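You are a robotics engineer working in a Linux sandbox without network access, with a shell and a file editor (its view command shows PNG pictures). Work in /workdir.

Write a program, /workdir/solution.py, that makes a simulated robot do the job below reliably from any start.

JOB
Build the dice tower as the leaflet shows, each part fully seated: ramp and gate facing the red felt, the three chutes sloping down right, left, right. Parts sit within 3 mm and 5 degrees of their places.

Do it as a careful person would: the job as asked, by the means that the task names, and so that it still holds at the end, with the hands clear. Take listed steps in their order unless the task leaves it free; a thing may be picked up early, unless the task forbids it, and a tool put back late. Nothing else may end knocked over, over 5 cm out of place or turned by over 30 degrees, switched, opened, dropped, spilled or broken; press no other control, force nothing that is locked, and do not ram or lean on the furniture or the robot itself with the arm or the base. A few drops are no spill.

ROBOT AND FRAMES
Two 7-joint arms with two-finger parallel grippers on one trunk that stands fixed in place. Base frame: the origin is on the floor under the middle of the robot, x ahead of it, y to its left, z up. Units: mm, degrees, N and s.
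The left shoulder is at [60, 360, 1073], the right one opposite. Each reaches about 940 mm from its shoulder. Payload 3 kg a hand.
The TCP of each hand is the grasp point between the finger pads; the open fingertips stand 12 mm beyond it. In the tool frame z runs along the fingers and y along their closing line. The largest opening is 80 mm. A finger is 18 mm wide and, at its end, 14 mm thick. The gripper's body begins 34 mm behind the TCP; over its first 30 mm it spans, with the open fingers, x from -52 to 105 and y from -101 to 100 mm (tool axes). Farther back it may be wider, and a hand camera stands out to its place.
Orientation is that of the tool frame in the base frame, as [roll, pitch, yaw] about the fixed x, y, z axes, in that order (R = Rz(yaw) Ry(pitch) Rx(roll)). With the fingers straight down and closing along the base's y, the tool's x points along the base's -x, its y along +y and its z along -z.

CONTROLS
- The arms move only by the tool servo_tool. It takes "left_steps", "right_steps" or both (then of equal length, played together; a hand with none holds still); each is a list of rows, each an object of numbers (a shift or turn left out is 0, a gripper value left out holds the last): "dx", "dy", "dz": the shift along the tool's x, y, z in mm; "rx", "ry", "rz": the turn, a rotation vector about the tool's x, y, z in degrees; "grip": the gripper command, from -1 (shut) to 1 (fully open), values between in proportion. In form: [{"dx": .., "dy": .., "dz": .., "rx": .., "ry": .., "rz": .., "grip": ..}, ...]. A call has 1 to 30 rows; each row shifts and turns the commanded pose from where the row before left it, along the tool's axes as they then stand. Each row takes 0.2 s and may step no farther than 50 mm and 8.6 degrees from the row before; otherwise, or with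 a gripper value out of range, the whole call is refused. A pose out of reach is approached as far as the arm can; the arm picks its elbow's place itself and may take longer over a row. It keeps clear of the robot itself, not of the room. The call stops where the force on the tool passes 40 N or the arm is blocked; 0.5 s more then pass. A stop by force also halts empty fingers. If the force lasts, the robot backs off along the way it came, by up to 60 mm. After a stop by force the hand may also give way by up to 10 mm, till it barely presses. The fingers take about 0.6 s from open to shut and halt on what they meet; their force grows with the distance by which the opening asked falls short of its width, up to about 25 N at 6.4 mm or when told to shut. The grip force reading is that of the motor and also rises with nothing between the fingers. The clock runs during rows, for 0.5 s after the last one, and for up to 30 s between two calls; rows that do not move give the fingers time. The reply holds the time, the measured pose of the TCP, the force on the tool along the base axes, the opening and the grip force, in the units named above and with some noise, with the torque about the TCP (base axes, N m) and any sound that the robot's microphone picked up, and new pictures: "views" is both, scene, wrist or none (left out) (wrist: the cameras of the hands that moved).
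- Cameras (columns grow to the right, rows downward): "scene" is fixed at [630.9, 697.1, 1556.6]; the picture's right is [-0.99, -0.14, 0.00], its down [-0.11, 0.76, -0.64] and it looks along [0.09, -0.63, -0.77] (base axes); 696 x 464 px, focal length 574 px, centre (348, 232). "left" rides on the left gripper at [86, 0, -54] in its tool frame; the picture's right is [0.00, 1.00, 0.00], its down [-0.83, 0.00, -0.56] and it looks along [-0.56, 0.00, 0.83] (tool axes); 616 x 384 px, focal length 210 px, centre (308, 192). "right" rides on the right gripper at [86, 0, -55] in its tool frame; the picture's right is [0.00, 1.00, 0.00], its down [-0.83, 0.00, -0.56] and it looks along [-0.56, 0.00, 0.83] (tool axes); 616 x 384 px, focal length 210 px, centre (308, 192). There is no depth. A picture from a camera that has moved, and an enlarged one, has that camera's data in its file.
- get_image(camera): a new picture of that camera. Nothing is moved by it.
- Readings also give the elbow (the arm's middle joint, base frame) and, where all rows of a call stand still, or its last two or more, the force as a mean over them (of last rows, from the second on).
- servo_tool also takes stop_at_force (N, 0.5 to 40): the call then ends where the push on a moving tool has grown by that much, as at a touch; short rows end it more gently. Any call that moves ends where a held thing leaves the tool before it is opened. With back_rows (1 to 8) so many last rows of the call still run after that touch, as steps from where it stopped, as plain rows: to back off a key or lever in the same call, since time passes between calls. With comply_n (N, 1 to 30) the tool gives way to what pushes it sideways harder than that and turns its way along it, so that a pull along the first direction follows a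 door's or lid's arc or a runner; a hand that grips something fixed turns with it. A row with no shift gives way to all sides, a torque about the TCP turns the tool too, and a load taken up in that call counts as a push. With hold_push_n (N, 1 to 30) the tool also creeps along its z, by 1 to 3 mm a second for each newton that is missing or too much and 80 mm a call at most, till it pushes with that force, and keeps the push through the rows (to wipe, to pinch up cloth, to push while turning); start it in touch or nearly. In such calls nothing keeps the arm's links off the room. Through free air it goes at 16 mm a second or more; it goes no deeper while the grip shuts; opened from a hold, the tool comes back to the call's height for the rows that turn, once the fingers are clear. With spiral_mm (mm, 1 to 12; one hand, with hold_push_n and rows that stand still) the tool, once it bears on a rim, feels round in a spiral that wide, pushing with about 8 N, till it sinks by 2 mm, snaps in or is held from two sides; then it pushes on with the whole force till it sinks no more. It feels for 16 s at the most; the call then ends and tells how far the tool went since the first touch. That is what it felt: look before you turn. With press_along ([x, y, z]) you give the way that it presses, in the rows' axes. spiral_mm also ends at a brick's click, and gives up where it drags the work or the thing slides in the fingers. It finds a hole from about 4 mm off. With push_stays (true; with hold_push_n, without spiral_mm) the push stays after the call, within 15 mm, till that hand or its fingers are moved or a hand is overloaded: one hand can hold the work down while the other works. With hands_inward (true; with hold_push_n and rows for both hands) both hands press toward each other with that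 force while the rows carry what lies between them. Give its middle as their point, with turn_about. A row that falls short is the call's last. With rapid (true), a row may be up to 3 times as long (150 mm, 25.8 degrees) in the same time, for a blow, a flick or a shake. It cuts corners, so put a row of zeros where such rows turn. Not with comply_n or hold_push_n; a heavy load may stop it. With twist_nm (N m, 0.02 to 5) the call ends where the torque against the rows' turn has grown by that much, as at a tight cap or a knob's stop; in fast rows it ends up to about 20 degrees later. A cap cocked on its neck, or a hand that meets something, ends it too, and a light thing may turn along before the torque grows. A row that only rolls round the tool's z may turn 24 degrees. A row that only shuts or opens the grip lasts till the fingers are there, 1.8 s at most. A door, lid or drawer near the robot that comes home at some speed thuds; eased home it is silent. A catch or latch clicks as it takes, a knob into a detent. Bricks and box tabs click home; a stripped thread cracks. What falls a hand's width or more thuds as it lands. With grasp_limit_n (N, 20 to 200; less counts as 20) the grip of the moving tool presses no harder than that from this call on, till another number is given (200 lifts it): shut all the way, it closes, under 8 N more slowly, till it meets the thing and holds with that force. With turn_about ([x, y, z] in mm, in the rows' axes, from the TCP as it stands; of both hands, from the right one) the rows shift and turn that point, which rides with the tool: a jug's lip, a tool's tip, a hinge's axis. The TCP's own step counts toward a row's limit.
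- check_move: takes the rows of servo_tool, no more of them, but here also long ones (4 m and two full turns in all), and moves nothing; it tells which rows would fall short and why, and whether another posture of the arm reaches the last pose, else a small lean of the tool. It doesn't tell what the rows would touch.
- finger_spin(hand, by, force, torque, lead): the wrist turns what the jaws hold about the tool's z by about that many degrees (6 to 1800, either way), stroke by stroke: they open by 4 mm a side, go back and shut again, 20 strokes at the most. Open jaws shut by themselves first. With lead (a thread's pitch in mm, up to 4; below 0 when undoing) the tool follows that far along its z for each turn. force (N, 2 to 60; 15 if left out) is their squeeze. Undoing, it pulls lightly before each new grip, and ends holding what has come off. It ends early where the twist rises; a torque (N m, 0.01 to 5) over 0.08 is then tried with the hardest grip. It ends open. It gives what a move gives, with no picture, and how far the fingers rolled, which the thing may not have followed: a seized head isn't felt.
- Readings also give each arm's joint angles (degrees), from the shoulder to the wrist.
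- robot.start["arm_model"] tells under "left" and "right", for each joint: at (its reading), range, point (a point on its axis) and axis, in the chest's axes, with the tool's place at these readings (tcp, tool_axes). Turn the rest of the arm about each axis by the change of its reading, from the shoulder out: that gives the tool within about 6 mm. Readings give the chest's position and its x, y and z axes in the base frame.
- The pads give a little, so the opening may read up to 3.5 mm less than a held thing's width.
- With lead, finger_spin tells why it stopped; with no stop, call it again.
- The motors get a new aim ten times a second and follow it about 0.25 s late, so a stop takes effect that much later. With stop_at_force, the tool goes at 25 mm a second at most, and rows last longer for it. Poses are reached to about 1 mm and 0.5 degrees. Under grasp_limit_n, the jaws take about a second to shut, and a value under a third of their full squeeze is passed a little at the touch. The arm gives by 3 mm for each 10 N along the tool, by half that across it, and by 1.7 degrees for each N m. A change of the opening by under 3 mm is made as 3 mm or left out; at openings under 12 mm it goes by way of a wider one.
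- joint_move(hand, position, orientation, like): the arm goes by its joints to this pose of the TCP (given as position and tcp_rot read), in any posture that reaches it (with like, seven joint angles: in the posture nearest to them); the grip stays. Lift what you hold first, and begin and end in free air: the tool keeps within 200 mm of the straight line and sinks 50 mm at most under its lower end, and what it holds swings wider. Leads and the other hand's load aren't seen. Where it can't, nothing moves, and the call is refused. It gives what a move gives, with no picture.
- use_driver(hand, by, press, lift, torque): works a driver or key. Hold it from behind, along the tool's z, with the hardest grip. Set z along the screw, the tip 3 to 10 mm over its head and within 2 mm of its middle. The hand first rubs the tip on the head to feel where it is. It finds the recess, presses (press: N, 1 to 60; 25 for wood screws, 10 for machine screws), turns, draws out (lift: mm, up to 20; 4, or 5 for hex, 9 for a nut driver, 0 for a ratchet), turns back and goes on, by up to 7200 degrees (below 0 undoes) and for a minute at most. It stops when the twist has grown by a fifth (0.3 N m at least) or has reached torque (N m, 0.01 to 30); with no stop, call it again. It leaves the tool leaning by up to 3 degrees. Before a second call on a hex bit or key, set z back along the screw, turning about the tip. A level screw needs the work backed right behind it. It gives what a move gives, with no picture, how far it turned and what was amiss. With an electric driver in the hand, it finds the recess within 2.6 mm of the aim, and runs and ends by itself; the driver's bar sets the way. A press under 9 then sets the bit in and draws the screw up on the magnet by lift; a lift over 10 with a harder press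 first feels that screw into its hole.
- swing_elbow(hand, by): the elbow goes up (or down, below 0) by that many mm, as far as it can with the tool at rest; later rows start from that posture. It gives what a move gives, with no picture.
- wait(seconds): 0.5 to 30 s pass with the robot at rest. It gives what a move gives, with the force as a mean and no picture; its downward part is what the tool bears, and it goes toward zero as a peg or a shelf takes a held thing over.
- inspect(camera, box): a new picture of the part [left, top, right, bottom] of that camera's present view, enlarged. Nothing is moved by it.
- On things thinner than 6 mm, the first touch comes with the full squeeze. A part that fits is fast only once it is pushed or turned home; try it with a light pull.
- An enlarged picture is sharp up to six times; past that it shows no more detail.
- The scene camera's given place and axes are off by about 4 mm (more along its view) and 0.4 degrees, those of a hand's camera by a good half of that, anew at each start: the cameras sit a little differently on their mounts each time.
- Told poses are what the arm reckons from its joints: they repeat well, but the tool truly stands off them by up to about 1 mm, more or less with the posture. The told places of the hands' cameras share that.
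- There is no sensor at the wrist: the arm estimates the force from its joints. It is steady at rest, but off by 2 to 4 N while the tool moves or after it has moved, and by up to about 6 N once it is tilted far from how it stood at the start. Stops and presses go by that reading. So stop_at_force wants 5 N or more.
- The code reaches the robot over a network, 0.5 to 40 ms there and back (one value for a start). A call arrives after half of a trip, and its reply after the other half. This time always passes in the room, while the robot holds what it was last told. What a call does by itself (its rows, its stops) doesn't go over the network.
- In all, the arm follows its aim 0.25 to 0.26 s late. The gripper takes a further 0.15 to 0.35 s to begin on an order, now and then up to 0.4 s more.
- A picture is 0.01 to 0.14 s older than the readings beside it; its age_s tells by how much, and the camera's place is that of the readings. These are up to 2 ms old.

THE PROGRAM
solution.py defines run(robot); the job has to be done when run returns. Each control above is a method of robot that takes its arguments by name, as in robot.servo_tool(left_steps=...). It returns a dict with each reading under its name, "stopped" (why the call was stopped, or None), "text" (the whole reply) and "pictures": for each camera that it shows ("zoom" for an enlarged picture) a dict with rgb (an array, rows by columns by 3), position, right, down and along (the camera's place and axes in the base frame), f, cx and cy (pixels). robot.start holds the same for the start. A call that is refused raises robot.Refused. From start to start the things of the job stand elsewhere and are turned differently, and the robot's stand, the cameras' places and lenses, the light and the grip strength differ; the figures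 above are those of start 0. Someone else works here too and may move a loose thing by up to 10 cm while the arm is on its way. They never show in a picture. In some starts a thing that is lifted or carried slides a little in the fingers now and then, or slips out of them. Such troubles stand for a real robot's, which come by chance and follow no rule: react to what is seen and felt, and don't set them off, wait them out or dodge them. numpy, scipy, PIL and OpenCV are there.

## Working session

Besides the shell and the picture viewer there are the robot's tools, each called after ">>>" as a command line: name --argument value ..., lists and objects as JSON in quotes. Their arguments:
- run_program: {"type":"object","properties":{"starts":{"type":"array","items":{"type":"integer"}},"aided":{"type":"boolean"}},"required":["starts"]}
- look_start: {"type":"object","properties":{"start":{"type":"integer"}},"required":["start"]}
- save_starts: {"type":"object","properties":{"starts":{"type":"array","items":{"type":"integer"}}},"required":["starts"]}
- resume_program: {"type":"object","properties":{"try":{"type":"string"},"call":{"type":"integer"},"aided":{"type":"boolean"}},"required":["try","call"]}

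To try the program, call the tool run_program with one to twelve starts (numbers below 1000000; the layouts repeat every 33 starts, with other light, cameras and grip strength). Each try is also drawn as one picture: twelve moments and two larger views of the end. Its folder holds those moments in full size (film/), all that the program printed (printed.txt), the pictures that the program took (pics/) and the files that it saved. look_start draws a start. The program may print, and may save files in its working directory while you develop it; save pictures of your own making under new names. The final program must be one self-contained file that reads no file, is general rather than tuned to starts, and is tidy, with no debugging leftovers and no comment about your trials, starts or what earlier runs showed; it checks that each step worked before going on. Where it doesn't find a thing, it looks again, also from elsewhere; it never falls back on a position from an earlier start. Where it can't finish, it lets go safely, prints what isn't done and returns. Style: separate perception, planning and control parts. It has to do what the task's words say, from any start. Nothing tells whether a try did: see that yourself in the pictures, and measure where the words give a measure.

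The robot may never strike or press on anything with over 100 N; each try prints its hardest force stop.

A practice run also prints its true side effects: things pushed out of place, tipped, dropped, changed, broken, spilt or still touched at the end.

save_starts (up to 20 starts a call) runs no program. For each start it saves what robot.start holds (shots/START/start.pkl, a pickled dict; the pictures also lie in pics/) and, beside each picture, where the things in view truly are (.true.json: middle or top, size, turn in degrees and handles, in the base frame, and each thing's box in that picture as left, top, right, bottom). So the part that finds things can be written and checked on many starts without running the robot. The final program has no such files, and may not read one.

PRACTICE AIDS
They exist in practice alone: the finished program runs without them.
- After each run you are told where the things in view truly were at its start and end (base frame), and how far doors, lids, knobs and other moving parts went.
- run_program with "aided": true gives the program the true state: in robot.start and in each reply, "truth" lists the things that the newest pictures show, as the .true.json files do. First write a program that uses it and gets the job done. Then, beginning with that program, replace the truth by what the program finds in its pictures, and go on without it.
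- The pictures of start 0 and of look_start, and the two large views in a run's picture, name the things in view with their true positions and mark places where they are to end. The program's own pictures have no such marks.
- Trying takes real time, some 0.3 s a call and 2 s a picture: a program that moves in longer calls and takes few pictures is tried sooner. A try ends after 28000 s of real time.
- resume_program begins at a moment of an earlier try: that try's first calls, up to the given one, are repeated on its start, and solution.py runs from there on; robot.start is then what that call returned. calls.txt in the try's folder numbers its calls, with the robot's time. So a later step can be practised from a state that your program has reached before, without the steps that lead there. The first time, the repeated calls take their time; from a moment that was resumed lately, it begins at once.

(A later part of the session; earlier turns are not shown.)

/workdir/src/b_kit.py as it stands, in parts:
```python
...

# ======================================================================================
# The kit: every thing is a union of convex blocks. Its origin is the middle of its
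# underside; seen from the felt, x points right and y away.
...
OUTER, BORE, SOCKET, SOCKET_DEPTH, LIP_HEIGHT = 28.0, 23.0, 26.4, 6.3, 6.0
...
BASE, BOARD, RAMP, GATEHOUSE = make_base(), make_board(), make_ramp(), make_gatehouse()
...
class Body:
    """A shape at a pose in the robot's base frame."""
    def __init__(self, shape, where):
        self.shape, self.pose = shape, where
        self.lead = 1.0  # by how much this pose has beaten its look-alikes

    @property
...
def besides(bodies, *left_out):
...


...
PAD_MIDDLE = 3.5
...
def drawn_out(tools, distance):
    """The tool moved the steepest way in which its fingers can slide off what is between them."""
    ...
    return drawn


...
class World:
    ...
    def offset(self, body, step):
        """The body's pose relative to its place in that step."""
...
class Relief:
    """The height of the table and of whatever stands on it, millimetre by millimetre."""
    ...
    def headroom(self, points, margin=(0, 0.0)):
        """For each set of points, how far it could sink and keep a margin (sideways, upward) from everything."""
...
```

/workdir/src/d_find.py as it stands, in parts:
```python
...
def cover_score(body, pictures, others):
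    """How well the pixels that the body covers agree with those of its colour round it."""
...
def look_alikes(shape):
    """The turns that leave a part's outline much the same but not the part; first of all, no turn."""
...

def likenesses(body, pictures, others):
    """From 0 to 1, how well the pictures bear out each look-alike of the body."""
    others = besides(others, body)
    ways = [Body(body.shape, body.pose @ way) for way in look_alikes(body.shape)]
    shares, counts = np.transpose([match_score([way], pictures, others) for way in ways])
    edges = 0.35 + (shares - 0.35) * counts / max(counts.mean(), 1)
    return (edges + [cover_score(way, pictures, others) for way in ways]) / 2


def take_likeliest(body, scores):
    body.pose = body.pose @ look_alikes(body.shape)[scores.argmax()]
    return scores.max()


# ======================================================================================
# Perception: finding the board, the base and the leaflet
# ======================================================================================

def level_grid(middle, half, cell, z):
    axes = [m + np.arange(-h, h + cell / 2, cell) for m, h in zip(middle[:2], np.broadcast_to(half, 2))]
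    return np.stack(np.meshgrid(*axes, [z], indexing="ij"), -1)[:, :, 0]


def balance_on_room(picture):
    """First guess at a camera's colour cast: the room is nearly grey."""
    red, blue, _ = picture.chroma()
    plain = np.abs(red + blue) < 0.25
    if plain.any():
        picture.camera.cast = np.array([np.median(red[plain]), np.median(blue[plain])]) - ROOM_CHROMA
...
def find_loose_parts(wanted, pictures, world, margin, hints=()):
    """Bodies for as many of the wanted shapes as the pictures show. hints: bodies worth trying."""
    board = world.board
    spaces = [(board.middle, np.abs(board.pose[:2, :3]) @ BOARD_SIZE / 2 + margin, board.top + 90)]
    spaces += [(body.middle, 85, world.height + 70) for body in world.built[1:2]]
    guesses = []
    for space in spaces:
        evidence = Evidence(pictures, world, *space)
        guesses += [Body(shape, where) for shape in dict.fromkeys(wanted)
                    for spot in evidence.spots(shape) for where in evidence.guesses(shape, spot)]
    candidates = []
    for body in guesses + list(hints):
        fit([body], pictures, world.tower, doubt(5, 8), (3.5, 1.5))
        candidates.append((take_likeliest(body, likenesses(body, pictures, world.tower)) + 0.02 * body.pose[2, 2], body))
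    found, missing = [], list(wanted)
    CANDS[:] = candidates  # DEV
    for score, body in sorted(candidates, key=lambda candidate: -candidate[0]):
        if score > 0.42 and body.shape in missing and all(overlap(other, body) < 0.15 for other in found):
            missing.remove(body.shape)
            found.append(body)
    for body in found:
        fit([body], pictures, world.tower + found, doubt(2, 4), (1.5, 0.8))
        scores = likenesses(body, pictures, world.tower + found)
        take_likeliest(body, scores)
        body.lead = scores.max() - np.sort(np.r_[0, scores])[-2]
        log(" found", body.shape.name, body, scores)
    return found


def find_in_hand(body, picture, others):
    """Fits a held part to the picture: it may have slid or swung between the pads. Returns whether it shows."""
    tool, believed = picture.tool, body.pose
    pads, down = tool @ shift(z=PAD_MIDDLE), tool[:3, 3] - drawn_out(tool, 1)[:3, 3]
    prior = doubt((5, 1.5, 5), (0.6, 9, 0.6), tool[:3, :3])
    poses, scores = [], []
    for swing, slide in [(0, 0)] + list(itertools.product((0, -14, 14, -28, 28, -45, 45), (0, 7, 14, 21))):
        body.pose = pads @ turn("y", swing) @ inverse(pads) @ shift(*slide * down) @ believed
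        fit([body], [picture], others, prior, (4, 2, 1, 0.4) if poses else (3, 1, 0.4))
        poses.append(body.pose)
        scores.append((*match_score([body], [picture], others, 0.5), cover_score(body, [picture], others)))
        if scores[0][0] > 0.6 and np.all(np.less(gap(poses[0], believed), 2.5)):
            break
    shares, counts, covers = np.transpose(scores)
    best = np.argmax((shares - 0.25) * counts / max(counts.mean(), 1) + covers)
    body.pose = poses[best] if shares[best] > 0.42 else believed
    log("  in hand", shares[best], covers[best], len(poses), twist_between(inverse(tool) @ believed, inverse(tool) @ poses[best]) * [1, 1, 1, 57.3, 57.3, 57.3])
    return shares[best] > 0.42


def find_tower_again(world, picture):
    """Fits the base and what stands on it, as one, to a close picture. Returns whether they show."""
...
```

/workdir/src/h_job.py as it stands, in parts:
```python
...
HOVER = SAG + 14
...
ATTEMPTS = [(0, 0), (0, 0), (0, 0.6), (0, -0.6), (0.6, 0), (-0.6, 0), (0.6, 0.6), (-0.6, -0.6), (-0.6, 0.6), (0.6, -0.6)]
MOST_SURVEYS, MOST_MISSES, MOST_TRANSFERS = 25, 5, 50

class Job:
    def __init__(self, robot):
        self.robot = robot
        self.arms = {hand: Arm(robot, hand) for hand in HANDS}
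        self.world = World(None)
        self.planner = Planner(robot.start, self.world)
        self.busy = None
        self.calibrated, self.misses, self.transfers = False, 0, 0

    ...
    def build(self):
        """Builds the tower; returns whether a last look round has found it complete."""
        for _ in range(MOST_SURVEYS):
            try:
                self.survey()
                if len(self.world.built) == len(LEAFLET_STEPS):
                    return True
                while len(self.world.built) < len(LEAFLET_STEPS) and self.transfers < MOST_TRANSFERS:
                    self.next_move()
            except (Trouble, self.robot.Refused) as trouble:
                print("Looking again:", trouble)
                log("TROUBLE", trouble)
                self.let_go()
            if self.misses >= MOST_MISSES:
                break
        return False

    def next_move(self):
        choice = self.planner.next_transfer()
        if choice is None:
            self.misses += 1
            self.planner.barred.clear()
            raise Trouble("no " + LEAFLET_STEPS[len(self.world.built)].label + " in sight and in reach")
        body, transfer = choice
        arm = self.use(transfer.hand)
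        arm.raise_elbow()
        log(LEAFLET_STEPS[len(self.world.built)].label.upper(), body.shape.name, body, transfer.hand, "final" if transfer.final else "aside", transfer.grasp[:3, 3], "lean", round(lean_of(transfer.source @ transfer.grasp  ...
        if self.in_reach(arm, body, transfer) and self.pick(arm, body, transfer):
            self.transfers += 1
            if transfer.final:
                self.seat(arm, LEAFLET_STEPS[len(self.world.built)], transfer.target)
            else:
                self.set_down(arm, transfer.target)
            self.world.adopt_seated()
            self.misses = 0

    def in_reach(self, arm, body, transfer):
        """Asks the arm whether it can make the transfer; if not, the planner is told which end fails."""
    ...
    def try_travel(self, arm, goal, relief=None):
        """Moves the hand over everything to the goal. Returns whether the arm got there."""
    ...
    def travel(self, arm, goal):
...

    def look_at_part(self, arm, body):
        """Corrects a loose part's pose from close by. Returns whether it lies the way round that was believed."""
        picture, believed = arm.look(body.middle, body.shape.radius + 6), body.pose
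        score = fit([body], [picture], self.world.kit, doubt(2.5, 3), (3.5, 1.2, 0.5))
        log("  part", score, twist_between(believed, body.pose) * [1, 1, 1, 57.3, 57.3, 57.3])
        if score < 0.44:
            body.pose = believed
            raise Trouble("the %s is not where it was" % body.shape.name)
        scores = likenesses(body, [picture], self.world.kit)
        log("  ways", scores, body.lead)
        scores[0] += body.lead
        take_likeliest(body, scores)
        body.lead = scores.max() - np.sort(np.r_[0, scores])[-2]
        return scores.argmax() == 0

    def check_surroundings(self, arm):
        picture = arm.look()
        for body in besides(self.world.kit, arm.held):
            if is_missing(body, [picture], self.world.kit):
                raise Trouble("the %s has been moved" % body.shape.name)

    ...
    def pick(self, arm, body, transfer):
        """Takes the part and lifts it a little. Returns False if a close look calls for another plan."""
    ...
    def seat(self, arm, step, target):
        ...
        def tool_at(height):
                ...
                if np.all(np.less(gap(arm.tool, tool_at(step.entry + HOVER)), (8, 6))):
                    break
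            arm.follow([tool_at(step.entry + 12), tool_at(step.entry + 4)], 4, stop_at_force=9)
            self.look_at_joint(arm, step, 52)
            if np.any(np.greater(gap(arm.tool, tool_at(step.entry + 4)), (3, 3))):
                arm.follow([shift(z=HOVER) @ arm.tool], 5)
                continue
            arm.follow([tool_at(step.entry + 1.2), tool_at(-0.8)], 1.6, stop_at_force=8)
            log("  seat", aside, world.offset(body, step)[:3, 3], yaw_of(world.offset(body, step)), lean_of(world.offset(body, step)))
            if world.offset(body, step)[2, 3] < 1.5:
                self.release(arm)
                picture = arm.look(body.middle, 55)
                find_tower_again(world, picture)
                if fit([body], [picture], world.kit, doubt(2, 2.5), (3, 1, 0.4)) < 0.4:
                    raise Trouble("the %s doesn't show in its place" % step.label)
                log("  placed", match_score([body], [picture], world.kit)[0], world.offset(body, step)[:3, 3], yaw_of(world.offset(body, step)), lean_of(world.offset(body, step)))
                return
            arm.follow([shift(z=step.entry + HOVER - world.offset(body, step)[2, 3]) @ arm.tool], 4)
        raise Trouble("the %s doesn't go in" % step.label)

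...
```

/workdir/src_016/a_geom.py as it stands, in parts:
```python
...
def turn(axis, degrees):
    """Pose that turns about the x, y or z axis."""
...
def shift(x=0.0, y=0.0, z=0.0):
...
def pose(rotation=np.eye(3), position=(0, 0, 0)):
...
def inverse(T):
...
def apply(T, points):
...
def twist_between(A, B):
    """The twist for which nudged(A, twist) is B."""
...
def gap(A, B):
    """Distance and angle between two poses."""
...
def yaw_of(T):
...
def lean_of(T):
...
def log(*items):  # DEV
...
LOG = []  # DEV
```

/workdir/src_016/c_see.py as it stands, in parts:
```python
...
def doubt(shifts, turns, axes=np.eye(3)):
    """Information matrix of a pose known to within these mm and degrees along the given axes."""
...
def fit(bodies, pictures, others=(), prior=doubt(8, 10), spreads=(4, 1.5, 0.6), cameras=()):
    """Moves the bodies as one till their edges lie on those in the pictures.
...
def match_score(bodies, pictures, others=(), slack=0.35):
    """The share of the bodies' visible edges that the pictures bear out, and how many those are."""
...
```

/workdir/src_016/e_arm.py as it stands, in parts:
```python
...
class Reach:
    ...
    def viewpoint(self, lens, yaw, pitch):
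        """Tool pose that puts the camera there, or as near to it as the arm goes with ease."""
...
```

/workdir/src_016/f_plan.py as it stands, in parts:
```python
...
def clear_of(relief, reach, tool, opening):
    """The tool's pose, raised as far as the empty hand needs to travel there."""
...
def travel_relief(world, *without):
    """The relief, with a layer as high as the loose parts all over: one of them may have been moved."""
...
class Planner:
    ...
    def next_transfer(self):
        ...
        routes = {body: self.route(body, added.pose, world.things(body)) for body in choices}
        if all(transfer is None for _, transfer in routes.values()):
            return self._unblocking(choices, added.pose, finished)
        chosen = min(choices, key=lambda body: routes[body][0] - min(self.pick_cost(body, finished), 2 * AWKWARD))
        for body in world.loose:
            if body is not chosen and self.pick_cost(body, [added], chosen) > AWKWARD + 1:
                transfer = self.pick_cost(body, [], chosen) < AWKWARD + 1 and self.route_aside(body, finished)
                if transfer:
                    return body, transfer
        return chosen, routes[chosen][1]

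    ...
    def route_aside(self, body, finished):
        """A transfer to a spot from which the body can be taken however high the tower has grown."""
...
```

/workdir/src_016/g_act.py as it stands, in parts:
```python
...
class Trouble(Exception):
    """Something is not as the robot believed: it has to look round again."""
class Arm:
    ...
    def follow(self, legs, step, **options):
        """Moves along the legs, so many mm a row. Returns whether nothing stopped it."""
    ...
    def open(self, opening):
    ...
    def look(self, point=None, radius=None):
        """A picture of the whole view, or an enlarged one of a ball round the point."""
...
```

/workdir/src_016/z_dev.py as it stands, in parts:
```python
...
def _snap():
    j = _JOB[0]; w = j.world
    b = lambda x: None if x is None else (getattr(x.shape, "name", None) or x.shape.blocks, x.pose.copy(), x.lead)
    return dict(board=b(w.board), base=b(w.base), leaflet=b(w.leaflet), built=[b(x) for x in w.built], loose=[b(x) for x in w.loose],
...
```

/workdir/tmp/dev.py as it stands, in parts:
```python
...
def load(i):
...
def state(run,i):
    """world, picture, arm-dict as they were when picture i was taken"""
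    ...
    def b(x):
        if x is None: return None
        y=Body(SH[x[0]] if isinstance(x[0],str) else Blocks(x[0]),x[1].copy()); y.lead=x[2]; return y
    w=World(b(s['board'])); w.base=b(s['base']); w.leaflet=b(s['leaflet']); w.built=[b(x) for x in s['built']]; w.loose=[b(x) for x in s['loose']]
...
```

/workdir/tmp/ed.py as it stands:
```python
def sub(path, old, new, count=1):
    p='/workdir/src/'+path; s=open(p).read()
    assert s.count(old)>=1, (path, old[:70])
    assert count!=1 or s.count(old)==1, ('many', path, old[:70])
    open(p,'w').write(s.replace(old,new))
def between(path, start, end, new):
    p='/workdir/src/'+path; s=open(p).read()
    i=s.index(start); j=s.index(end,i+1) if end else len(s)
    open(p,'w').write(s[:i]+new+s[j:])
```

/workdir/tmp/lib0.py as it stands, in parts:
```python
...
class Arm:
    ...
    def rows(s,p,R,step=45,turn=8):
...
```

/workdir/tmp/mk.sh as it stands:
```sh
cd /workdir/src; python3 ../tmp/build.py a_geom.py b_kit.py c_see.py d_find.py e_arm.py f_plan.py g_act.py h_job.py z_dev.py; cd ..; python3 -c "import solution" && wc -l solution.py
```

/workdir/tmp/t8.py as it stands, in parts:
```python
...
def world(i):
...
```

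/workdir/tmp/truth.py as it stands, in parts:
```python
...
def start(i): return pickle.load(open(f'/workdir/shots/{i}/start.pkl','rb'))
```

```bash
cd /workdir/tmp; cat > h1.py <<'E'
from dev import *
from d_find import *
import os,re
part=int(sys.argv[1]); res=[]
for r in sorted(x for x in os.listdir('/workdir/runs') if x[:3] in('014','015','016','017'))[part::2]:
    L=open(f'/workdir/runs/{r}/log.txt').read().split('\n')
    for n,l in enumerate(L):
        if l.startswith('  in hand') and l.split()[4]=='29':
            i=int(re.search(r'#(\d+)',L[n-1]).group(1)); w,p,a=state(r,i); body=a['held']; tower=w.tower
            tool=p.tool; believed=body.pose
            pads=tool@shift(z=PAD_MIDDLE); down=tool[:3,3]-drawn_out(tool,1)[:3,3]; rows=[]
            for k,(swing,slide) in enumerate([(0,0)]+list(itertools.product((0,-14,14,-28,28,-45,45),(0,7,14,21)))):
                body.pose=pads@turn('y',swing)@inverse(pads)@shift(*slide*down)@believed
                fit([body],[p],tower,doubt((5,1.5,5),(.6,9,.6),tool[:3,:3]),(4,2,1,.4) if k else (3,1,.4))
                sh,cnt=match_score([body],[p],tower,.5)
                tw=twist_between(inverse(tool)@believed,inverse(tool)@body.pose)
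                dm=(body.middle-apply(believed,body.shape.middle))@tool[:3,:3]
                rows.append([sh,cnt,cover_score(body,[p],tower),dm[0],dm[2],np.degrees(tw[4])])
            res.append((r,i,body.shape.name,np.array(rows)))
pickle.dump(res,open(f'h1_{part}.pkl','wb'))
E
(python h1.py 0 & python h1.py 1; wait); cat > h2.py <<'E'
import pickle,numpy as np
R=pickle.load(open('h1_0.pkl','rb'))+pickle.load(open('h1_1.pkl','rb')); print(len(R))
R+=[(t,k,s,r) for k,t,s,r in pickle.load(open('u4_0.pkl','rb'))+pickle.load(open('u4_1.pkl','rb'))]
M={'now':lambda r:(r[:,0]-.25)*r[:,1]/r[:,1].mean()+r[:,2],
   'b35':lambda r:(r[:,0]-.35)*r[:,1]/r[:,1].mean()+r[:,2],
   'b40':lambda r:(r[:,0]-.40)*r[:,1]/r[:,1].mean()+r[:,2],
   'b35sqrt':lambda r:(r[:,0]-.35)*np.sqrt(r[:,1]/r[:,1].mean())+r[:,2],
   'share+cover':lambda r:r[:,0]+r[:,2],
   '2share+cover':lambda r:(2*r[:,0]+r[:,2])/1.5,
   'b35*2':lambda r:(2*(r[:,0]-.35)*r[:,1]/r[:,1].mean()+r[:,2])/1.5}
base={}
for name,f in M.items():
    mar=[];diff=[]
    for n,(tag,k,shape,r) in enumerate(R):
        s=f(r); b=s.argmax(); far=(np.hypot(r[:,3]-r[b,3],r[:,4]-r[b,4])>2.5)|(abs(r[:,5]-r[b,5])>4)
        mar.append(s[b]-s[far].max() if far.any() else .5)
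        if name=='now': base[n]=b
        elif far[base[n]]: diff.append((tag[4:],k,shape,r[base[n]].round(2).tolist(),r[b].round(2).tolist()))
    print(name,np.percentile(mar,[0,1,2,5,10,25,50]).round(2))
    for d in diff: print('    ',*d)
E
python h2.py
```

```text
48
now [0.   0.03 0.04 0.07 0.1  0.19 0.32]
b35 [0.01 0.01 0.02 0.04 0.08 0.2  0.32]
     start50 181 chute [0.6, 168.77, 0.91, 0.16, 0.26, 0.13] [0.7, 97.21, 0.97, 0.99, 5.81, 11.63]
     start54 164 storey [0.37, 201.06, 0.36, 1.22, -5.02, 35.17] [0.44, 93.32, 0.35, 6.0, 0.31, 11.43]
b40 [0.   0.   0.01 0.03 0.09 0.2  0.32]
     start48 183 chute [0.59, 192.76, 0.9, -0.43, 0.62, 0.25] [0.76, 84.54, 0.95, 0.08, 8.27, 14.38]
     start48 185 chute [0.6, 192.77, 0.91, 0.12, -0.04, 0.03] [0.73, 84.52, 0.98, 0.84, 7.32, 14.03]
     start50 181 chute [0.6, 168.77, 0.91, 0.16, 0.26, 0.13] [0.7, 97.21, 0.97, 0.99, 5.81, 11.63]
     start1 440 chute [0.58, 192.96, 0.92, 0.16, -0.13, -0.13] [0.73, 84.56, 0.99, 1.14, 6.79, 13.77]
     start54 164 storey [0.37, 201.06, 0.36, 1.22, -5.02, 35.17] [0.44, 93.32, 0.35, 6.0, 0.31, 11.43]
     start25:427 180 chute [0.61, 209.71, 0.85, 1.03, -0.15, 0.32] [0.69, 100.64, 0.94, -1.64, 15.55, 24.11]
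     start25:273 171 chute [0.62, 209.66, 0.85, 0.85, -0.1, 0.41] [0.68, 100.2, 0.94, -1.76, 15.52, 24.17]
     start25:556 189 chute [0.61, 208.4, 0.86, -0.01, 0.05, 0.34] [0.7, 98.5, 0.94, -2.39, 14.79, 23.38]
b35sqrt [0.01 0.01 0.02 0.04 0.09 0.19 0.31]
     start48 183 chute [0.59, 192.76, 0.9, -0.43, 0.62, 0.25] [0.76, 84.54, 0.95, 0.08, 8.27, 14.38]
     start48 185 chute [0.6, 192.77, 0.91, 0.12, -0.04, 0.03] [0.73, 84.52, 0.98, 0.84, 7.32, 14.03]
     start50 181 chute [0.6, 168.77, 0.91, 0.16, 0.26, 0.13] [0.7, 97.21, 0.97, 0.99, 5.81, 11.63]
     start1 440 chute [0.58, 192.96, 0.92, 0.16, -0.13, -0.13] [0.73, 84.56, 0.99, 1.14, 6.79, 13.77]
     start54 143 chute [0.6, 192.87, 0.91, 2.39, 6.67, 1.87] [0.7, 97.87, 0.93, 3.48, 13.71, 15.62]
     start54 164 storey [0.37, 201.06, 0.36, 1.22, -5.02, 35.17] [0.44, 93.32, 0.35, 6.0, 0.31, 11.43]
     start3:232 10 chute [0.64, 201.7, 0.91, -0.76, 0.65, 0.8] [0.74, 99.69, 0.96, -2.61, 12.69, 20.48]
     start1:226 72 chute [0.61, 169.49, 0.92, -0.88, 0.37, 0.4] [0.69, 97.3, 0.96, 0.05, 5.92, 12.07]
     start1:285 80 chute [0.61, 171.47, 0.93, -1.11, 0.27, 0.02] [0.75, 71.16, 0.96, 0.03, 6.65, 13.46]
     start25:227 168 chute [0.62, 209.84, 0.85, -0.12, 0.33, 0.26] [0.69, 100.39, 0.93, -2.83, 16.1, 24.18]
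     start25:427 180 chute [0.61, 209.71, 0.85, 1.03, -0.15, 0.32] [0.69, 100.64, 0.94, -1.64, 15.55, 24.11]
     start1:228 73 chute [0.66, 182.23, 0.92, -0.84, 0.66, 0.22] [0.72, 118.85, 0.94, -0.19, 6.01, 11.08]
     start25:185 165 chute [0.63, 209.62, 0.85, 1.28, 0.03, 0.4] [0.7, 100.2, 0.93, -1.28, 15.66, 24.16]
     start25:273 171 chute [0.62, 209.66, 0.85, 0.85, -0.1, 0.41] [0.68, 100.2, 0.94, -1.76, 15.52, 24.17]
     start25:313 173 chute [0.61, 220.76, 0.88, 0.16, -0.41, 0.3] [0.66, 100.84, 0.94, -2.42, 14.64, 23.44]
     start25:470 183 chute [0.61, 210.46, 0.85, 0.07, -0.05, 0.15] [0.66, 69.41, 0.94, -1.38, 14.88, 25.23]
     start25:556 189 chute [0.61, 208.4, 0.86, -0.01, 0.05, 0.34] [0.7, 98.5, 0.94, -2.39, 14.79, 23.38]
share+cover [0.01 0.02 0.02 0.06 0.1  0.17 0.29]
     start48 183 chute [0.59, 192.76, 0.9, -0.43, 0.62, 0.25] [0.76, 84.54, 0.95, 0.08, 8.27, 14.38]
     start48 185 chute [0.6, 192.77, 0.91, 0.12, -0.04, 0.03] [0.73, 71.18, 0.98, 1.44, 8.04, 16.33]
     start50 181 chute [0.6, 168.77, 0.91, 0.16, 0.26, 0.13] [0.71, 71.14, 0.97, 1.97, 7.02, 15.34]
     start1 440 chute [0.58, 192.96, 0.92, 0.16, -0.13, -0.13] [0.73, 84.56, 0.99, 1.14, 6.79, 13.77]
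     start53 215 chute [0.6, 182.09, 0.95, 0.13, -0.16, -0.19] [0.62, 116.82, 0.97, 1.24, 5.22, 11.54]
     start54 143 chute [0.6, 192.87, 0.91, 2.39, 6.67, 1.87] [0.7, 97.87, 0.93, 3.48, 13.71, 15.62]
     start54 164 storey [0.37, 201.06, 0.36, 1.22, -5.02, 35.17] [0.45, 54.65, 0.35, -0.31, -0.44, 13.83]
     start3:232 10 chute [0.64, 201.7, 0.91, -0.76, 0.65, 0.8] [0.74, 99.69, 0.96, -2.61, 12.69, 20.48]
     start1:226 72 chute [0.61, 169.49, 0.92, -0.88, 0.37, 0.4] [0.69, 97.3, 0.96, 0.05, 5.92, 12.07]
     start1:285 80 chute [0.61, 171.47, 0.93, -1.11, 0.27, 0.02] [0.75, 71.16, 0.96, 0.03, 6.65, 13.46]
     start25:227 168 chute [0.62, 209.84, 0.85, -0.12, 0.33, 0.26] [0.69, 100.39, 0.93, -2.83, 16.1, 24.18]
     start25:427 180 chute [0.61, 209.71, 0.85, 1.03, -0.15, 0.32] [0.69, 100.64, 0.94, -1.64, 15.55, 24.11]
     start1:151 65 storey [0.6, 155.75, 0.91, -0.82, 0.21, 0.2] [0.59, 127.85, 0.92, -0.05, 2.87, 6.25]
     start1:228 73 chute [0.66, 182.23, 0.92, -0.84, 0.66, 0.22] [0.72, 118.85, 0.94, -0.19, 6.01, 11.08]
     start25:185 165 chute [0.63, 209.62, 0.85, 1.28, 0.03, 0.4] [0.7, 100.2, 0.93, -1.28, 15.66, 24.16]
     start25:273 171 chute [0.62, 209.66, 0.85, 0.85, -0.1, 0.41] [0.68, 100.2, 0.94, -1.76, 15.52, 24.17]
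     start25:313 173 chute [0.61, 220.76, 0.88, 0.16, -0.41, 0.3] [0.66, 100.84, 0.94, -2.42, 14.64, 23.44]
     start25:470 183 chute [0.61, 210.46, 0.85, 0.07, -0.05, 0.15] [0.66, 69.41, 0.94, -1.38, 14.88, 25.23]
     start25:556 189 chute [0.61, 208.4, 0.86, -0.01, 0.05, 0.34] [0.7, 98.5, 0.94, -2.39, 14.79, 23.38]
     start25:640 195 chute [0.62, 209.97, 0.84, 0.06, -0.11, 0.08] [0.63, 71.33, 0.95, 4.02, 16.68, 37.11]
2share+cover [0.   0.02 0.03 0.07 0.12 0.2  0.35]
     start48 183 chute [0.59, 192.76, 0.9, -0.43, 0.62, 0.25] [0.76, 84.54, 0.95, 0.08, 8.27, 14.38]
     start48 185 chute [0.6, 192.77, 0.91, 0.12, -0.04, 0.03] [0.73, 84.52, 0.98, 0.84, 7.32, 14.03]
     start50 181 chute [0.6, 168.77, 0.91, 0.16, 0.26, 0.13] [0.71, 71.14, 0.97, 1.97, 7.02, 15.34]
     start1 440 chute [0.58, 192.96, 0.92, 0.16, -0.13, -0.13] [0.73, 84.56, 0.99, 1.14, 6.79, 13.77]
     start53 215 chute [0.6, 182.09, 0.95, 0.13, -0.16, -0.19] [0.62, 116.82, 0.97, 1.24, 5.22, 11.54]
     start54 143 chute [0.6, 192.87, 0.91, 2.39, 6.67, 1.87] [0.7, 97.87, 0.93, 3.48, 13.71, 15.62]
     start54 164 storey [0.37, 201.06, 0.36, 1.22, -5.02, 35.17] [0.48, 93.32, 0.29, -0.11, -0.52, -1.54]
     start3:232 10 chute [0.64, 201.7, 0.91, -0.76, 0.65, 0.8] [0.74, 99.69, 0.96, -2.61, 12.69, 20.48]
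     start1:226 72 chute [0.61, 169.49, 0.92, -0.88, 0.37, 0.4] [0.69, 97.3, 0.96, 0.05, 5.92, 12.07]
     start1:285 80 chute [0.61, 171.47, 0.93, -1.11, 0.27, 0.02] [0.75, 71.16, 0.96, 0.03, 6.65, 13.46]
     start1:369 84 chute [0.53, 338.27, 0.98, 0.24, -0.21, 0.04] [0.6, 100.31, 0.84, 2.9, 6.89, 27.72]
     start25:227 168 chute [0.62, 209.84, 0.85, -0.12, 0.33, 0.26] [0.69, 100.39, 0.93, -2.83, 16.1, 24.18]
     start25:427 180 chute [0.61, 209.71, 0.85, 1.03, -0.15, 0.32] [0.69, 100.64, 0.94, -1.64, 15.55, 24.11]
     start1:151 65 storey [0.6, 155.75, 0.91, -0.82, 0.21, 0.2] [0.59, 127.85, 0.92, -0.05, 2.87, 6.25]
     start1:228 73 chute [0.66, 182.23, 0.92, -0.84, 0.66, 0.22] [0.72, 118.85, 0.94, -0.19, 6.01, 11.08]
     start25:185 165 chute [0.63, 209.62, 0.85, 1.28, 0.03, 0.4] [0.7, 100.2, 0.93, -1.28, 15.66, 24.16]
     start25:273 171 chute [0.62, 209.66, 0.85, 0.85, -0.1, 0.41] [0.68, 100.2, 0.94, -1.76, 15.52, 24.17]
     start25:313 173 chute [0.61, 220.76, 0.88, 0.16, -0.41, 0.3] [0.66, 100.84, 0.94, -2.42, 14.64, 23.44]
     start25:470 183 chute [0.61, 210.46, 0.85, 0.07, -0.05, 0.15] [0.66, 69.41, 0.94, -1.38, 14.88, 25.23]
     start25:556 189 chute [0.61, 208.4, 0.86, -0.01, 0.05, 0.34] [0.7, 98.5, 0.94, -2.34, 14.74, 23.39]
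     start25:640 195 chute [0.62, 209.97, 0.84, 0.06, -0.11, 0.08] [0.63, 71.33, 0.95, 4.02, 16.68, 37.11]
b35*2 [0.01 0.03 0.05 0.08 0.12 0.24 0.39]
     start54 164 storey [0.37, 201.06, 0.36, 1.22, -5.02, 35.17] [0.44, 93.32, 0.35, 6.0, 0.31, 11.43]
```

```bash
cd /workdir/tmp; python - <<'E'
s=open('h2.py').read()
i=s.index("   'b35':"); j=s.index("base={}")
s=s[:i]+"""   'now+.1':lambda r:(r[:,0]-.25)*r[:,1]/r[:,1].mean()+r[:,2]+.1*(np.arange(len(r))==0),
   'b30*1.5+.1':lambda r:1.5*(r[:,0]-.3)*r[:,1]/r[:,1].mean()+r[:,2]+.1*(np.arange(len(r))==0),
   'b35*2+.1':lambda r:(2*(r[:,0]-.35)*r[:,1]/r[:,1].mean()+r[:,2])/1.5+.1*(np.arange(len(r))==0)}
"""+s[j:]+"""
f=M['b35*2+.1']
for tag,k,shape,r in R:
    s=f(r); b=s.argmax(); far=(np.hypot(r[:,3]-r[b,3],r[:,4]-r[b,4])>2.5)|(abs(r[:,5]-r[b,5])>4)
    if np.hypot(r[b,3],r[b,4])>3 or abs(r[b,5])>4: print(tag[4:],k,shape,b,r[b].round(2).tolist(),round(s[b]-s[far].max(),2),round(s[b]-s[0],2))
"""
open('h3.py','w').write(s)
E
python h3.py
```

```text
48
now [0.   0.03 0.04 0.07 0.1  0.19 0.32]
now+.1 [0.02 0.12 0.13 0.17 0.2  0.29 0.42]
     start50 183 chute [0.72, 117.34, 0.97, 1.05, 5.01, 10.75] [0.58, 168.48, 0.92, 0.18, -0.01, 0.12]
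     start54 164 storey [0.37, 201.06, 0.36, 1.22, -5.02, 35.17] [0.48, 93.32, 0.29, -0.11, -0.52, -1.54]
b30*1.5+.1 [0.03 0.12 0.16 0.2  0.24 0.37 0.55]
     start50 183 chute [0.72, 117.34, 0.97, 1.05, 5.01, 10.75] [0.58, 168.48, 0.92, 0.18, -0.01, 0.12]
     start54 164 storey [0.37, 201.06, 0.36, 1.22, -5.02, 35.17] [0.48, 93.32, 0.29, -0.11, -0.52, -1.54]
b35*2+.1 [0.03 0.11 0.15 0.18 0.22 0.34 0.48]
     start50 183 chute [0.72, 117.34, 0.97, 1.05, 5.01, 10.75] [0.58, 168.48, 0.92, 0.18, -0.01, 0.12]
     start54 164 storey [0.37, 201.06, 0.36, 1.22, -5.02, 35.17] [0.48, 93.32, 0.29, -0.11, -0.52, -1.54]
start23 93 chute 0 [0.74, 263.55, 0.99, -0.37, 4.15, -0.51] 0.75 0.0
start37 51 ramp 11 [0.8, 119.55, 0.99, 0.94, 17.33, 0.26] 0.45 1.21
start37 137 chute 0 [0.8, 272.01, 0.98, -0.72, 5.26, -1.06] 0.5 0.0
start43 112 storey 11 [0.62, 202.73, 0.94, 1.87, 12.92, 0.38] 0.24 0.44
start52 300 crown 4 [0.84, 116.06, 0.99, 7.32, 12.2, 0.05] 0.29 0.8
start55 187 chute 0 [0.76, 243.43, 0.95, -0.22, 5.18, -0.28] 0.68 0.0
start55 225 chute 0 [0.75, 242.59, 0.98, -0.24, 6.73, 0.37] 0.66 0.0
start59 327 fence 0 [0.76, 121.06, 0.99, -0.16, 3.89, 0.22] 0.52 0.0
start54 143 chute 0 [0.6, 190.87, 0.91, 2.47, 6.61, 1.91] 0.17 0.0
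start3:89 6 storey 3 [0.78, 242.54, 0.95, 1.08, 18.86, 0.35] 0.43 0.95
start1:504 92 chute 20 [0.51, 309.61, 0.92, 7.25, 14.86, 17.35] 0.41 0.63
start31:76 208 chute 10 [0.7, 244.77, 0.99, 0.21, 9.97, 1.03] 0.55 0.61
start31:137 214 chute 0 [0.66, 183.26, 0.96, 0.43, 3.07, -1.04] 0.55 0.0
start3:86 5 storey 4 [0.83, 242.51, 0.95, 0.63, 18.92, 0.38] 0.58 1.05
start1:288 81 chute 0 [0.88, 161.08, 0.99, 1.66, 5.23, 1.67] 0.74 0.0
start1:500 91 chute 3 [0.85, 306.91, 0.98, 11.0, 12.42, -0.01] 0.62 1.21
start31:74 207 chute 4 [0.68, 244.76, 0.99, 0.1, 10.08, 0.99] 0.51 0.56
start31:135 213 chute 0 [0.62, 224.09, 0.98, 0.16, 3.31, -0.87] 0.28 0.0
```

```bash
cd /workdir/tmp; cp -r ../src ../src_017; python - <<'E'
from ed import *
sub('b_kit.py',"        self.lead = 1.0  # by how much this pose has beaten its look-alikes\n",
"        self.support = 0.0  # summed over all looks, how well this pose and each look-alike were borne out\n")
between('d_find.py','def likenesses','# ======================================================================================\n# Perception: finding the board','''def likenesses(body, pictures, others):
    """From 0 to 1, how well the pictures bear out each look-alike of the body."""
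    others = besides(others, body)
    ways = [Body(body.shape, body.pose @ way) for way in look_alikes(body.shape)]
    shares, counts = np.transpose([match_score([way], pictures, others) for way in ways])
    edges = 0.35 + (shares - 0.35) * counts / max(counts.mean(), 1)
    covers = [cover_score(way, pictures, others) for way in ways]
    if body.shape.colour == "grey":  # the table that shows through an opening is grey as well
        covers = max(covers)
    return (edges + covers) / 2


def take_likeliest(body, pictures, others):
    """Turns the body to the look-alike that all looks so far bear out best. Returns its likeness in these pictures."""
    scores = likenesses(body, pictures, others)
    support = body.support + scores
    best = support.argmax()
    log("  ways", body.shape.name, scores - scores.max(), (support - support.max()) * 10) if len(scores) > 1 and len(pictures) == 1 else None  # DEV
    body.pose, body.support = body.pose @ look_alikes(body.shape)[best], np.roll(support, -best)
    return scores[best]


def is_plain(body):
    """Whether the looks so far leave no doubt which way round the body lies."""
    return np.all(body.support[0] - body.support[1:] > 0.015)


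''')
sub('d_find.py',"take_likeliest(body, likenesses(body, pictures, world.tower)) + 0.02","take_likeliest(body, pictures, world.tower) + 0.02")
sub('d_find.py','''        fit([body], pictures, world.tower + found, doubt(2, 4), (1.5, 0.8))
        scores = likenesses(body, pictures, world.tower + found)
        take_likeliest(body, scores)
        body.lead = scores.max() - np.sort(np.r_[0, scores])[-2]
        log(" found", body.shape.name, body, scores)
''','''        body.support = 0.0
        fit([body], pictures, world.tower + found, doubt(2, 4), (1.5, 0.8))
        take_likeliest(body, pictures, world.tower + found)
        log(" found", body.shape.name, body, body.support)
''')
sub('d_find.py','''    best = np.argmax((shares - 0.25) * counts / max(counts.mean(), 1) + covers)
''','''    unmoved = np.arange(len(poses)) == 0
    best = np.argmax(1.5 * (shares - 0.3) * counts / max(counts.mean(), 1) + covers + 0.1 * unmoved)
''')
between('h_job.py','    def look_at_part','    def check_surroundings','''    def look_at_part(self, arm, body, picture=None):
        """Corrects a part's pose from close by. Returns whether it lies the way round that was believed."""
        picture, believed = picture or arm.look(body.middle, body.shape.radius + 6), body.pose
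        score = fit([body], [picture], self.world.kit, doubt(2.2, 2.7), (3.5, 1.2, 0.45))
        log("  part", score, twist_between(believed, body.pose) * [1, 1, 1, 57.3, 57.3, 57.3])
        if score < 0.44:
            body.pose = believed
            raise Trouble("the %s is not where it should be" % body.shape.name)
        take_likeliest(body, [picture], self.world.kit)
        return gap(believed, body.pose)[1] < 45

    def look_at_seated(self, arm, body):
        """Measures a part just let go of; where it isn't plain which way it faces, from other sides too."""
        picture = arm.look(body.middle, 55)
        find_tower_again(self.world, picture)
        self.look_at_part(arm, body, picture)
        for yaw in yaw_of(self.world.base.pose) + np.array([90, -90, 0, 180]):
            lens = body.middle + apply(turn("z", yaw), (-100, 0, 150))
            if not is_plain(body) and self.try_travel(arm, arm.reach.viewpoint(lens, yaw, 0)):
                self.look_at_part(arm, body)

''')
sub('h_job.py','''            log("  seat", aside''','''            if 1.5 <= world.offset(body, step)[2, 3] < LIP_HEIGHT - 1:  # it has entered, but rubs
                log("  rubs", world.offset(body, step)[:3, 3])
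                arm.follow([tool_at(-0.8)], 0.8, stop_at_force=16)
            log("  seat", aside''')
between('h_job.py','''                picture = arm.look(body.middle, 55)
                find_tower_again(world, picture)
''','''                return
            arm.follow([shift(z=step.entry''','''                self.look_at_seated(arm, body)
                log("  placed", 1.0, world.offset(body, step)[:3, 3], yaw_of(world.offset(body, step)), lean_of(world.offset(body, step)))
''')
sub('h_job.py','''        if self.in_reach(arm, body, transfer) and self.pick(arm, body, transfer):
            self.transfers += 1
''','''        if self.in_reach(arm, body, transfer) and self.pick(arm, body, transfer):
''')
sub('h_job.py','''    def next_move(self):
        choice''','''    def next_move(self):
        self.plans += 1
        choice''')
sub('h_job.py','self.transfers < MOST_TRANSFERS','self.plans < MOST_PLANS')
sub('h_job.py','MOST_SURVEYS, MOST_MISSES, MOST_TRANSFERS = 25, 5, 50','MOST_SURVEYS, MOST_MISSES, MOST_PLANS = 25, 5, 90')
sub('h_job.py','self.calibrated, self.misses, self.transfers = False, 0, 0','self.calibrated, self.misses, self.plans = False, 0, 0')
sub('h_job.py','            if self.misses >= MOST_MISSES:','            if self.misses >= MOST_MISSES or self.plans >= MOST_PLANS:')
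sub('z_dev.py','x.pose.copy(), x.lead)','x.pose.copy(), x.support)')
E
sed -i 's/y.lead=x\[2\]/y.support=x[2]/' dev.py; bash mk.sh; sed -n '/def seat/,/def has_room/p' ../src/h_job.py
```

```text
1997 solution.py
    def seat(self, arm, step, target):
        """Lowers the held part into its place in the tower, and lets go once it is down."""
        world, body = self.world, arm.held
        twin = inverse(world.place(step)) @ target

        def tool_at(height):
            return world.aim(step) @ shift(*aside, height) @ twin @ arm.grasp

        for aside in ATTEMPTS:
            for _ in range(4):
                self.travel(arm, tool_at(step.entry + HOVER))
                self.look_at_joint(arm, step, 66)
                if not self.has_room(arm, world.aim(step) @ twin):
                    raise Trouble("the %s has shifted too far in the fingers" % body.shape.name)
                if np.all(np.less(gap(arm.tool, tool_at(step.entry + HOVER)), (8, 6))):
                    break
            arm.follow([tool_at(step.entry + 12), tool_at(step.entry + 4)], 4, stop_at_force=9)
            self.look_at_joint(arm, step, 52)
            if np.any(np.greater(gap(arm.tool, tool_at(step.entry + 4)), (3, 3))):
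                arm.follow([shift(z=HOVER) @ arm.tool], 5)
                continue
            arm.follow([tool_at(step.entry + 1.2), tool_at(-0.8)], 1.6, stop_at_force=8)
            if 1.5 <= world.offset(body, step)[2, 3] < LIP_HEIGHT - 1:  # it has entered, but rubs
                log("  rubs", world.offset(body, step)[:3, 3])
                arm.follow([tool_at(-0.8)], 0.8, stop_at_force=16)
            log("  seat", aside, world.offset(body, step)[:3, 3], yaw_of(world.offset(body, step)), lean_of(world.offset(body, step)))
            if world.offset(body, step)[2, 3] < 1.5:
                self.release(arm)
                self.look_at_seated(arm, body)
                log("  placed", 1.0, world.offset(body, step)[:3, 3], yaw_of(world.offset(body, step)), lean_of(world.offset(body, step)))
                return
            arm.follow([shift(z=step.entry + HOVER - world.offset(body, step)[2, 3]) @ arm.tool], 4)
        raise Trouble("the %s doesn't go in" % step.label)

    def has_room(self, arm, target):
```

```bash
cd /workdir/tmp; python - <<'E'
from ed import *
sub('h_job.py','''            lens = body.middle + apply(turn("z", yaw), (-100, 0, 150))
            if not is_plain(body) and self.try_travel(arm, arm.reach.viewpoint(lens, yaw, 0)):
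                self.look_at_part(arm, body)
''','''            if not is_plain(body):
                tool = arm.reach.viewpoint(body.middle + apply(turn("z", yaw), (-100, 0, 150)), yaw, 0)
                if self.try_travel(arm, clear_of(travel_relief(self.world), arm.reach, tool, arm.opening)):
                    self.look_at_part(arm, body)
''')
sub('f_plan.py','''        if all(transfer is None for _, transfer in routes.values()):
''','''        for body in world.loose:
            if Relief(world.board, [body]).headroom(apply(added.pose, step.shape.feet)) < -1:  # it lies in the way
                transfer = body in routes and routes[body][1] or self.route_aside(body, finished)
                return (body, transfer) if transfer else None
        if all(transfer is None for _, transfer in routes.values()):
''')
E
bash mk.sh; cd ../runs; for r in 01[4567]_*; do awk -v R=$r '/^[A-Z]{3}/ && !/^TROUBLE/{ if (t) {print R, "  ->", $0; t=0}; what=$0; n=0} /^   shut/{n=0} /^   move/{n++} /^TROUBLE/{t=1; print R, what, "| moves since shut", n, $0}' $r/log.txt; done | sed -E 's/ (left|right) (final|aside) .* yaw [-0-9]+ [-0-9]+/ \2/; s/^01._start//' | cut -c1-150
```

```text
2002 solution.py
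0 FIRST CHUTE chute [751.9 239.8 761.7 y-96.4 l0.1] final | moves since shut 1 TROUBLE the chute has been moved
0   -> FIRST CHUTE chute [748.3 318.4 761.4 y-96.2 l0.3] final
1 REFUSED check_move the rows must be a list of 1 to 30 entries | moves since shut 0 TROUBLE no ramp in sight and in reach
1   -> RAMP ramp [710.5 367.0 764.6 y159.1 l0.9] final
1 REFUSED check_move the rows must be a list of 1 to 30 entries | moves since shut 0 TROUBLE no ramp in sight and in reach
1   -> RAMP ramp [710.5 366.9 764.9 y159.2 l0.7] final
1 REFUSED check_move the rows must be a list of 1 to 30 entries | moves since shut 0 TROUBLE no ramp in sight and in reach
1   -> RAMP ramp [710.3 366.7 764.6 y159.3 l0.7] final
1 SECOND CHUTE chute [811.6 264.6 760.6 y93.6 l0.7] final | moves since shut 1 TROUBLE a part slipped out of the fingers
1   -> SECOND CHUTE chute [811.0 265.1 760.6 y93.6 l0.4] final
1 THIRD CHUTE chute [712.2 -41.2 759.7 y-180.0 l0.0] final | moves since shut 2 TROUBLE a part slipped out of the fingers
1   -> REFUSED check_move the rows must be a list of 1 to 30 entries
23 FENCE fence [608.0 -134.4 750.9 y-179.2 l91.2] aside | moves since shut 1 TROUBLE the fence has been moved
23   -> REFUSED check_move the rows must be a list of 1 to 30 entries
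25 RAMP ramp [594.4 262.2 761.7 y-105.6 l16.0] aside | moves since shut 1 TROUBLE the ramp is not where it was
25   -> RAMP ramp [594.4 262.0 761.8 y73.9 l15.9] final
31 THIRD CHUTE chute [721.6 228.9 760.9 y-51.7 l0.5] final | moves since shut 2 TROUBLE a part slipped out of the fingers
31   -> THIRD CHUTE chute [665.2 168.5 761.0 y4.4 l0.8] final
31 CROWN crown [729.5 -54.6 761.3 y97.6 l0.2] final | moves since shut 1 TROUBLE the crown has been moved
31   -> REFUSED check_move the rows must be a list of 1 to 30 entries
31 CROWN crown [711.6 -113.0 761.2 y16.8 l0.2] final | moves since shut 2 TROUBLE a part slipped out of the fingers
31   -> CROWN crown [710.9 -112.6 761.4 y107.3 l0.2] final
35 THIRD CHUTE chute [825.4 -126.3 762.0 y-152.8 l0.5] aside | moves since shut 1 TROUBLE the chute has been moved
35   -> THIRD CHUTE chute [773.3 -138.4 762.0 y-145.6 l0.4] final
40 THIRD CHUTE chute [714.6 -186.0 761.3 y22.6 l1.3] final | moves since shut 5 TROUBLE the third chute doesn't show in its place
40   -> CROWN crown [725.0 -54.2 762.2 y-80.6 l0.0] final
43 SECOND STOREY storey [661.4 254.3 765.7 y130.8 l0.9] final | moves since shut 1 TROUBLE a part slipped out of the fingers
43   -> SECOND STOREY storey [662.0 253.3 765.7 y131.6 l0.7] final
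43 THIRD CHUTE chute [699.9 168.8 760.1 y-92.6 l0.4] final | moves since shut 2 TROUBLE a part slipped out of the fingers
43   -> THIRD CHUTE chute [710.3 147.1 760.1 y-92.0 l0.3] final
43 CROWN crown [835.0 -144.2 761.6 y74.0 l0.2] final | moves since shut 2 TROUBLE a part slipped out of the fingers
43   -> CROWN crown [828.7 -139.6 761.8 y74.7 l0.3] final
47 FIRST CHUTE chute [714.8 190.0 760.1 y-94.8 l0.4] final | moves since shut 1 TROUBLE the chute has been moved
47   -> FIRST CHUTE chute [562.0 -34.2 760.8 y164.7 l0.5] final
48 RAMP ramp [629.5 170.5 767.0 y42.5 l0.9] final | moves since shut 1 TROUBLE the ramp has been moved
48   -> RAMP ramp [619.3 239.8 767.0 y38.4 l1.1] final
49 GATEHOUSE gatehouse [677.1 -26.9 778.6 y0.1 l0.3] final | moves since shut 1 TROUBLE the gatehouse has been moved
49   -> GATEHOUSE gatehouse [741.3 -48.8 777.6 y-3.0 l1.4] final
49 SECOND CHUTE chute [580.5 -82.3 761.6 y-126.5 l0.5] final | moves since shut 5 TROUBLE no second storey in sight and in reach
49   -> SECOND STOREY storey [608.7 353.0 767.8 y118.9 l0.4] final
52 FIRST STOREY storey [597.5 316.5 765.3 y-83.1 l1.0] final | moves since shut 2 TROUBLE a part slipped out of the fingers
52   -> FIRST STOREY storey [657.2 218.8 765.3 y46.5 l0.7] final
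52 CROWN crown [825.8 -182.5 762.2 y-3.9 l0.8] final | moves since shut 3 TROUBLE the fingers didn't get hold of the crown
52   -> CROWN crown [826.2 -182.7 762.2 y86.3 l0.6] final
53 FIRST STOREY storey [569.6 272.8 767.0 y-124.4 l0.5] final | moves since shut 2 TROUBLE a part slipped out of the fingers
53   -> FIRST STOREY storey [634.5 198.4 766.6 y-84.5 l0.2] final
53 THIRD CHUTE chute [717.6 191.3 760.7 y-51.3 l0.4] final | moves since shut 1 TROUBLE a part slipped out of the fingers
53   -> THIRD CHUTE chute [718.0 191.0 760.7 y-51.3 l0.7] final
54 SECOND STOREY storey [870.5 299.2 765.8 y71.5 l14.9] final | moves since shut 1 TROUBLE the storey is not where it was
54 SECOND STOREY storey [870.5 299.2 765.8 y71.5 l14.9] final | moves since shut 11 TROUBLE no second storey in sight and in reach
54 SECOND STOREY storey [870.5 299.2 765.8 y71.5 l14.9] final | moves since shut 21 TROUBLE no second storey in sight and in reach
54 SECOND STOREY storey [870.5 299.2 765.8 y71.5 l14.9] final | moves since shut 31 TROUBLE no second storey in sight and in reach
54 SECOND STOREY storey [870.5 299.2 765.8 y71.5 l14.9] final | moves since shut 41 TROUBLE no second storey in sight and in reach
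54 SECOND STOREY storey [870.5 299.2 765.8 y71.5 l14.9] final | moves since shut 51 TROUBLE no second storey in sight and in reach
54 SECOND STOREY storey [870.4 299.2 765.6 y71.6 l15.2] final | moves since shut 2 TROUBLE the held storey can't be made out
54   -> SECOND STOREY storey [595.6 209.4 767.4 y-120.2 l0.5] final
55 SECOND STOREY storey [842.2 285.0 765.1 y169.7 l0.5] final | moves since shut 1 TROUBLE a part slipped out of the fingers
55   -> SECOND STOREY storey [841.5 285.4 765.1 y169.0 l0.6] final
57  | moves since shut 11 TROUBLE no ramp in sight and in reach
57   -> RAMP ramp [570.3 166.1 761.8 y49.0 l13.5] final
59 RAMP ramp [644.8 318.2 765.4 y-26.3 l0.9] final | moves since shut 2 TROUBLE a part slipped out of the fingers
59   -> RAMP ramp [760.9 129.8 773.1 y-91.3 l8.5] final
59 SECOND CHUTE chute [627.8 9.0 761.5 y-76.8 l0.1] final | moves since shut 2 TROUBLE a part slipped out of the fingers
59   -> SECOND CHUTE chute [626.7 9.4 761.3 y-76.9 l0.1] final
62 THIRD CHUTE chute [777.9 -145.6 761.1 y-95.7 l0.7] final | moves since shut 2 TROUBLE a part slipped out of the fingers
62   -> THIRD CHUTE chute [780.2 -146.3 761.3 y-95.8 l0.7] final
```

```bash
cd /workdir/tmp; python - <<'E'
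import pickle
for r in ('015_start38','015_start39','015_start41','016_start45','016_start46','016_start51','017_start62','017_start65','016_start50','017_start61'):
    st=pickle.load(open(f'/workdir/runs/{r}/calls.pkl','rb'))[0]; print(r,st['left_position'],st['right_position'])
E
cat mk.sh build.py
```

```text
015_start38 [606.0, 297.5, 1047.1] [675.1, -179.4, 1013.4]
015_start39 [507.3, 330.7, 1071.3] [500.9, -132.4, 1080.1]
015_start41 [478.6, 334.4, 1093.5] [630.0, -175.7, 1083.2]
016_start45 [441.2, 310.2, 1092.6] [533.9, -136.4, 1080.6]
016_start46 [513.7, 223.1, 1085.4] [566.2, -216.1, 1036.2]
016_start51 [533.7, 307.2, 1030.2] [654.9, -223.5, 989.3]
017_start62 [568.8, 243.0, 1073.6] [582.0, -173.6, 1092.0]
017_start65 [473.9, 198.1, 1072.4] [601.6, -171.5, 1043.4]
016_start50 [479.0, 216.2, 1042.0] [661.0, -189.0, 1068.1]
017_start61 [497.4, 241.7, 999.7] [605.2, -246.0, 1049.2]
cd /workdir/src; python3 ../tmp/build.py a_geom.py b_kit.py c_see.py d_find.py e_arm.py f_plan.py g_act.py h_job.py z_dev.py; cd ..; python3 -c "import solution" && wc -l solution.py
import sys,glob
out=''
for f in sys.argv[1:]:
    s=open(f).read()
    if '#--\n' in s: s=s.split('#--\n',1)[1]
    out+=s
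open('/workdir/solution.py','w').write(out)
```

```bash
cd /workdir/tmp; cat > ../src/z_fault.py <<'E'
#--


_FAULTS = {606: ("wrongway", 180), 507: ("drop", "first storey", (25, 10, 0)), 479: ("drop", "second chute", (0, -75, -30)),
           441: ("drop", "fence", (10, 35, 0)), 514: ("drop", "crown", (-18, 22, 0)), 534: ("drop", "gatehouse", (12, -25, 0))}
_run2 = run
def run(robot):
    global take_likeliest
    fault = _FAULTS.get(round(robot.start["left_position"][0])) if "truth" in robot.start else None
    LOG.append(f"FAULT {fault}"); state = dict(armed=True)
    if fault and fault[0] == "wrongway":
        real, stock, seated = take_likeliest, Job.take_stock, Job.look_at_seated
        def fake(body, pictures, others):
            if state["armed"] and state.get("turned") and body.shape is GATEHOUSE: return 1.0
            return real(body, pictures, others)
        def take_stock(self, pictures):
            stock(self, pictures)
            for b in self.world.loose:
                if b.shape is GATEHOUSE and state["armed"]:
                    b.pose = b.pose @ turn("z", fault[1]); b.support = np.array([.004, 0, 0, 0]); state["turned"] = True
        def look_at_seated(self, arm, body):
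            if body.shape is GATEHOUSE: state["armed"] = False
            seated(self, arm, body)
        take_likeliest, Job.take_stock, Job.look_at_seated = fake, take_stock, look_at_seated
    if fault and fault[0] == "drop":
        seat = Job.seat
        def faulty(self, arm, step, target):
            if state["armed"] and step.label == fault[1]:
                state["armed"] = False
                off = self.world.base.pose[:3, :3] @ fault[2]
                self.travel(arm, shift(*off[:2], off[2] * 0 + step.entry + HOVER) @ target @ arm.grasp)
                arm.open(80); self.robot.wait(seconds=1.5)
                raise Trouble("injected drop")
            seat(self, arm, step, target)
        Job.seat = faulty
    _run2(robot)
E
cd ../src; python3 ../tmp/build.py a_geom.py b_kit.py c_see.py d_find.py e_arm.py f_plan.py g_act.py h_job.py z_dev.py z_fault.py; cd ..; python -c "import solution"
```

```text
(no output)
```

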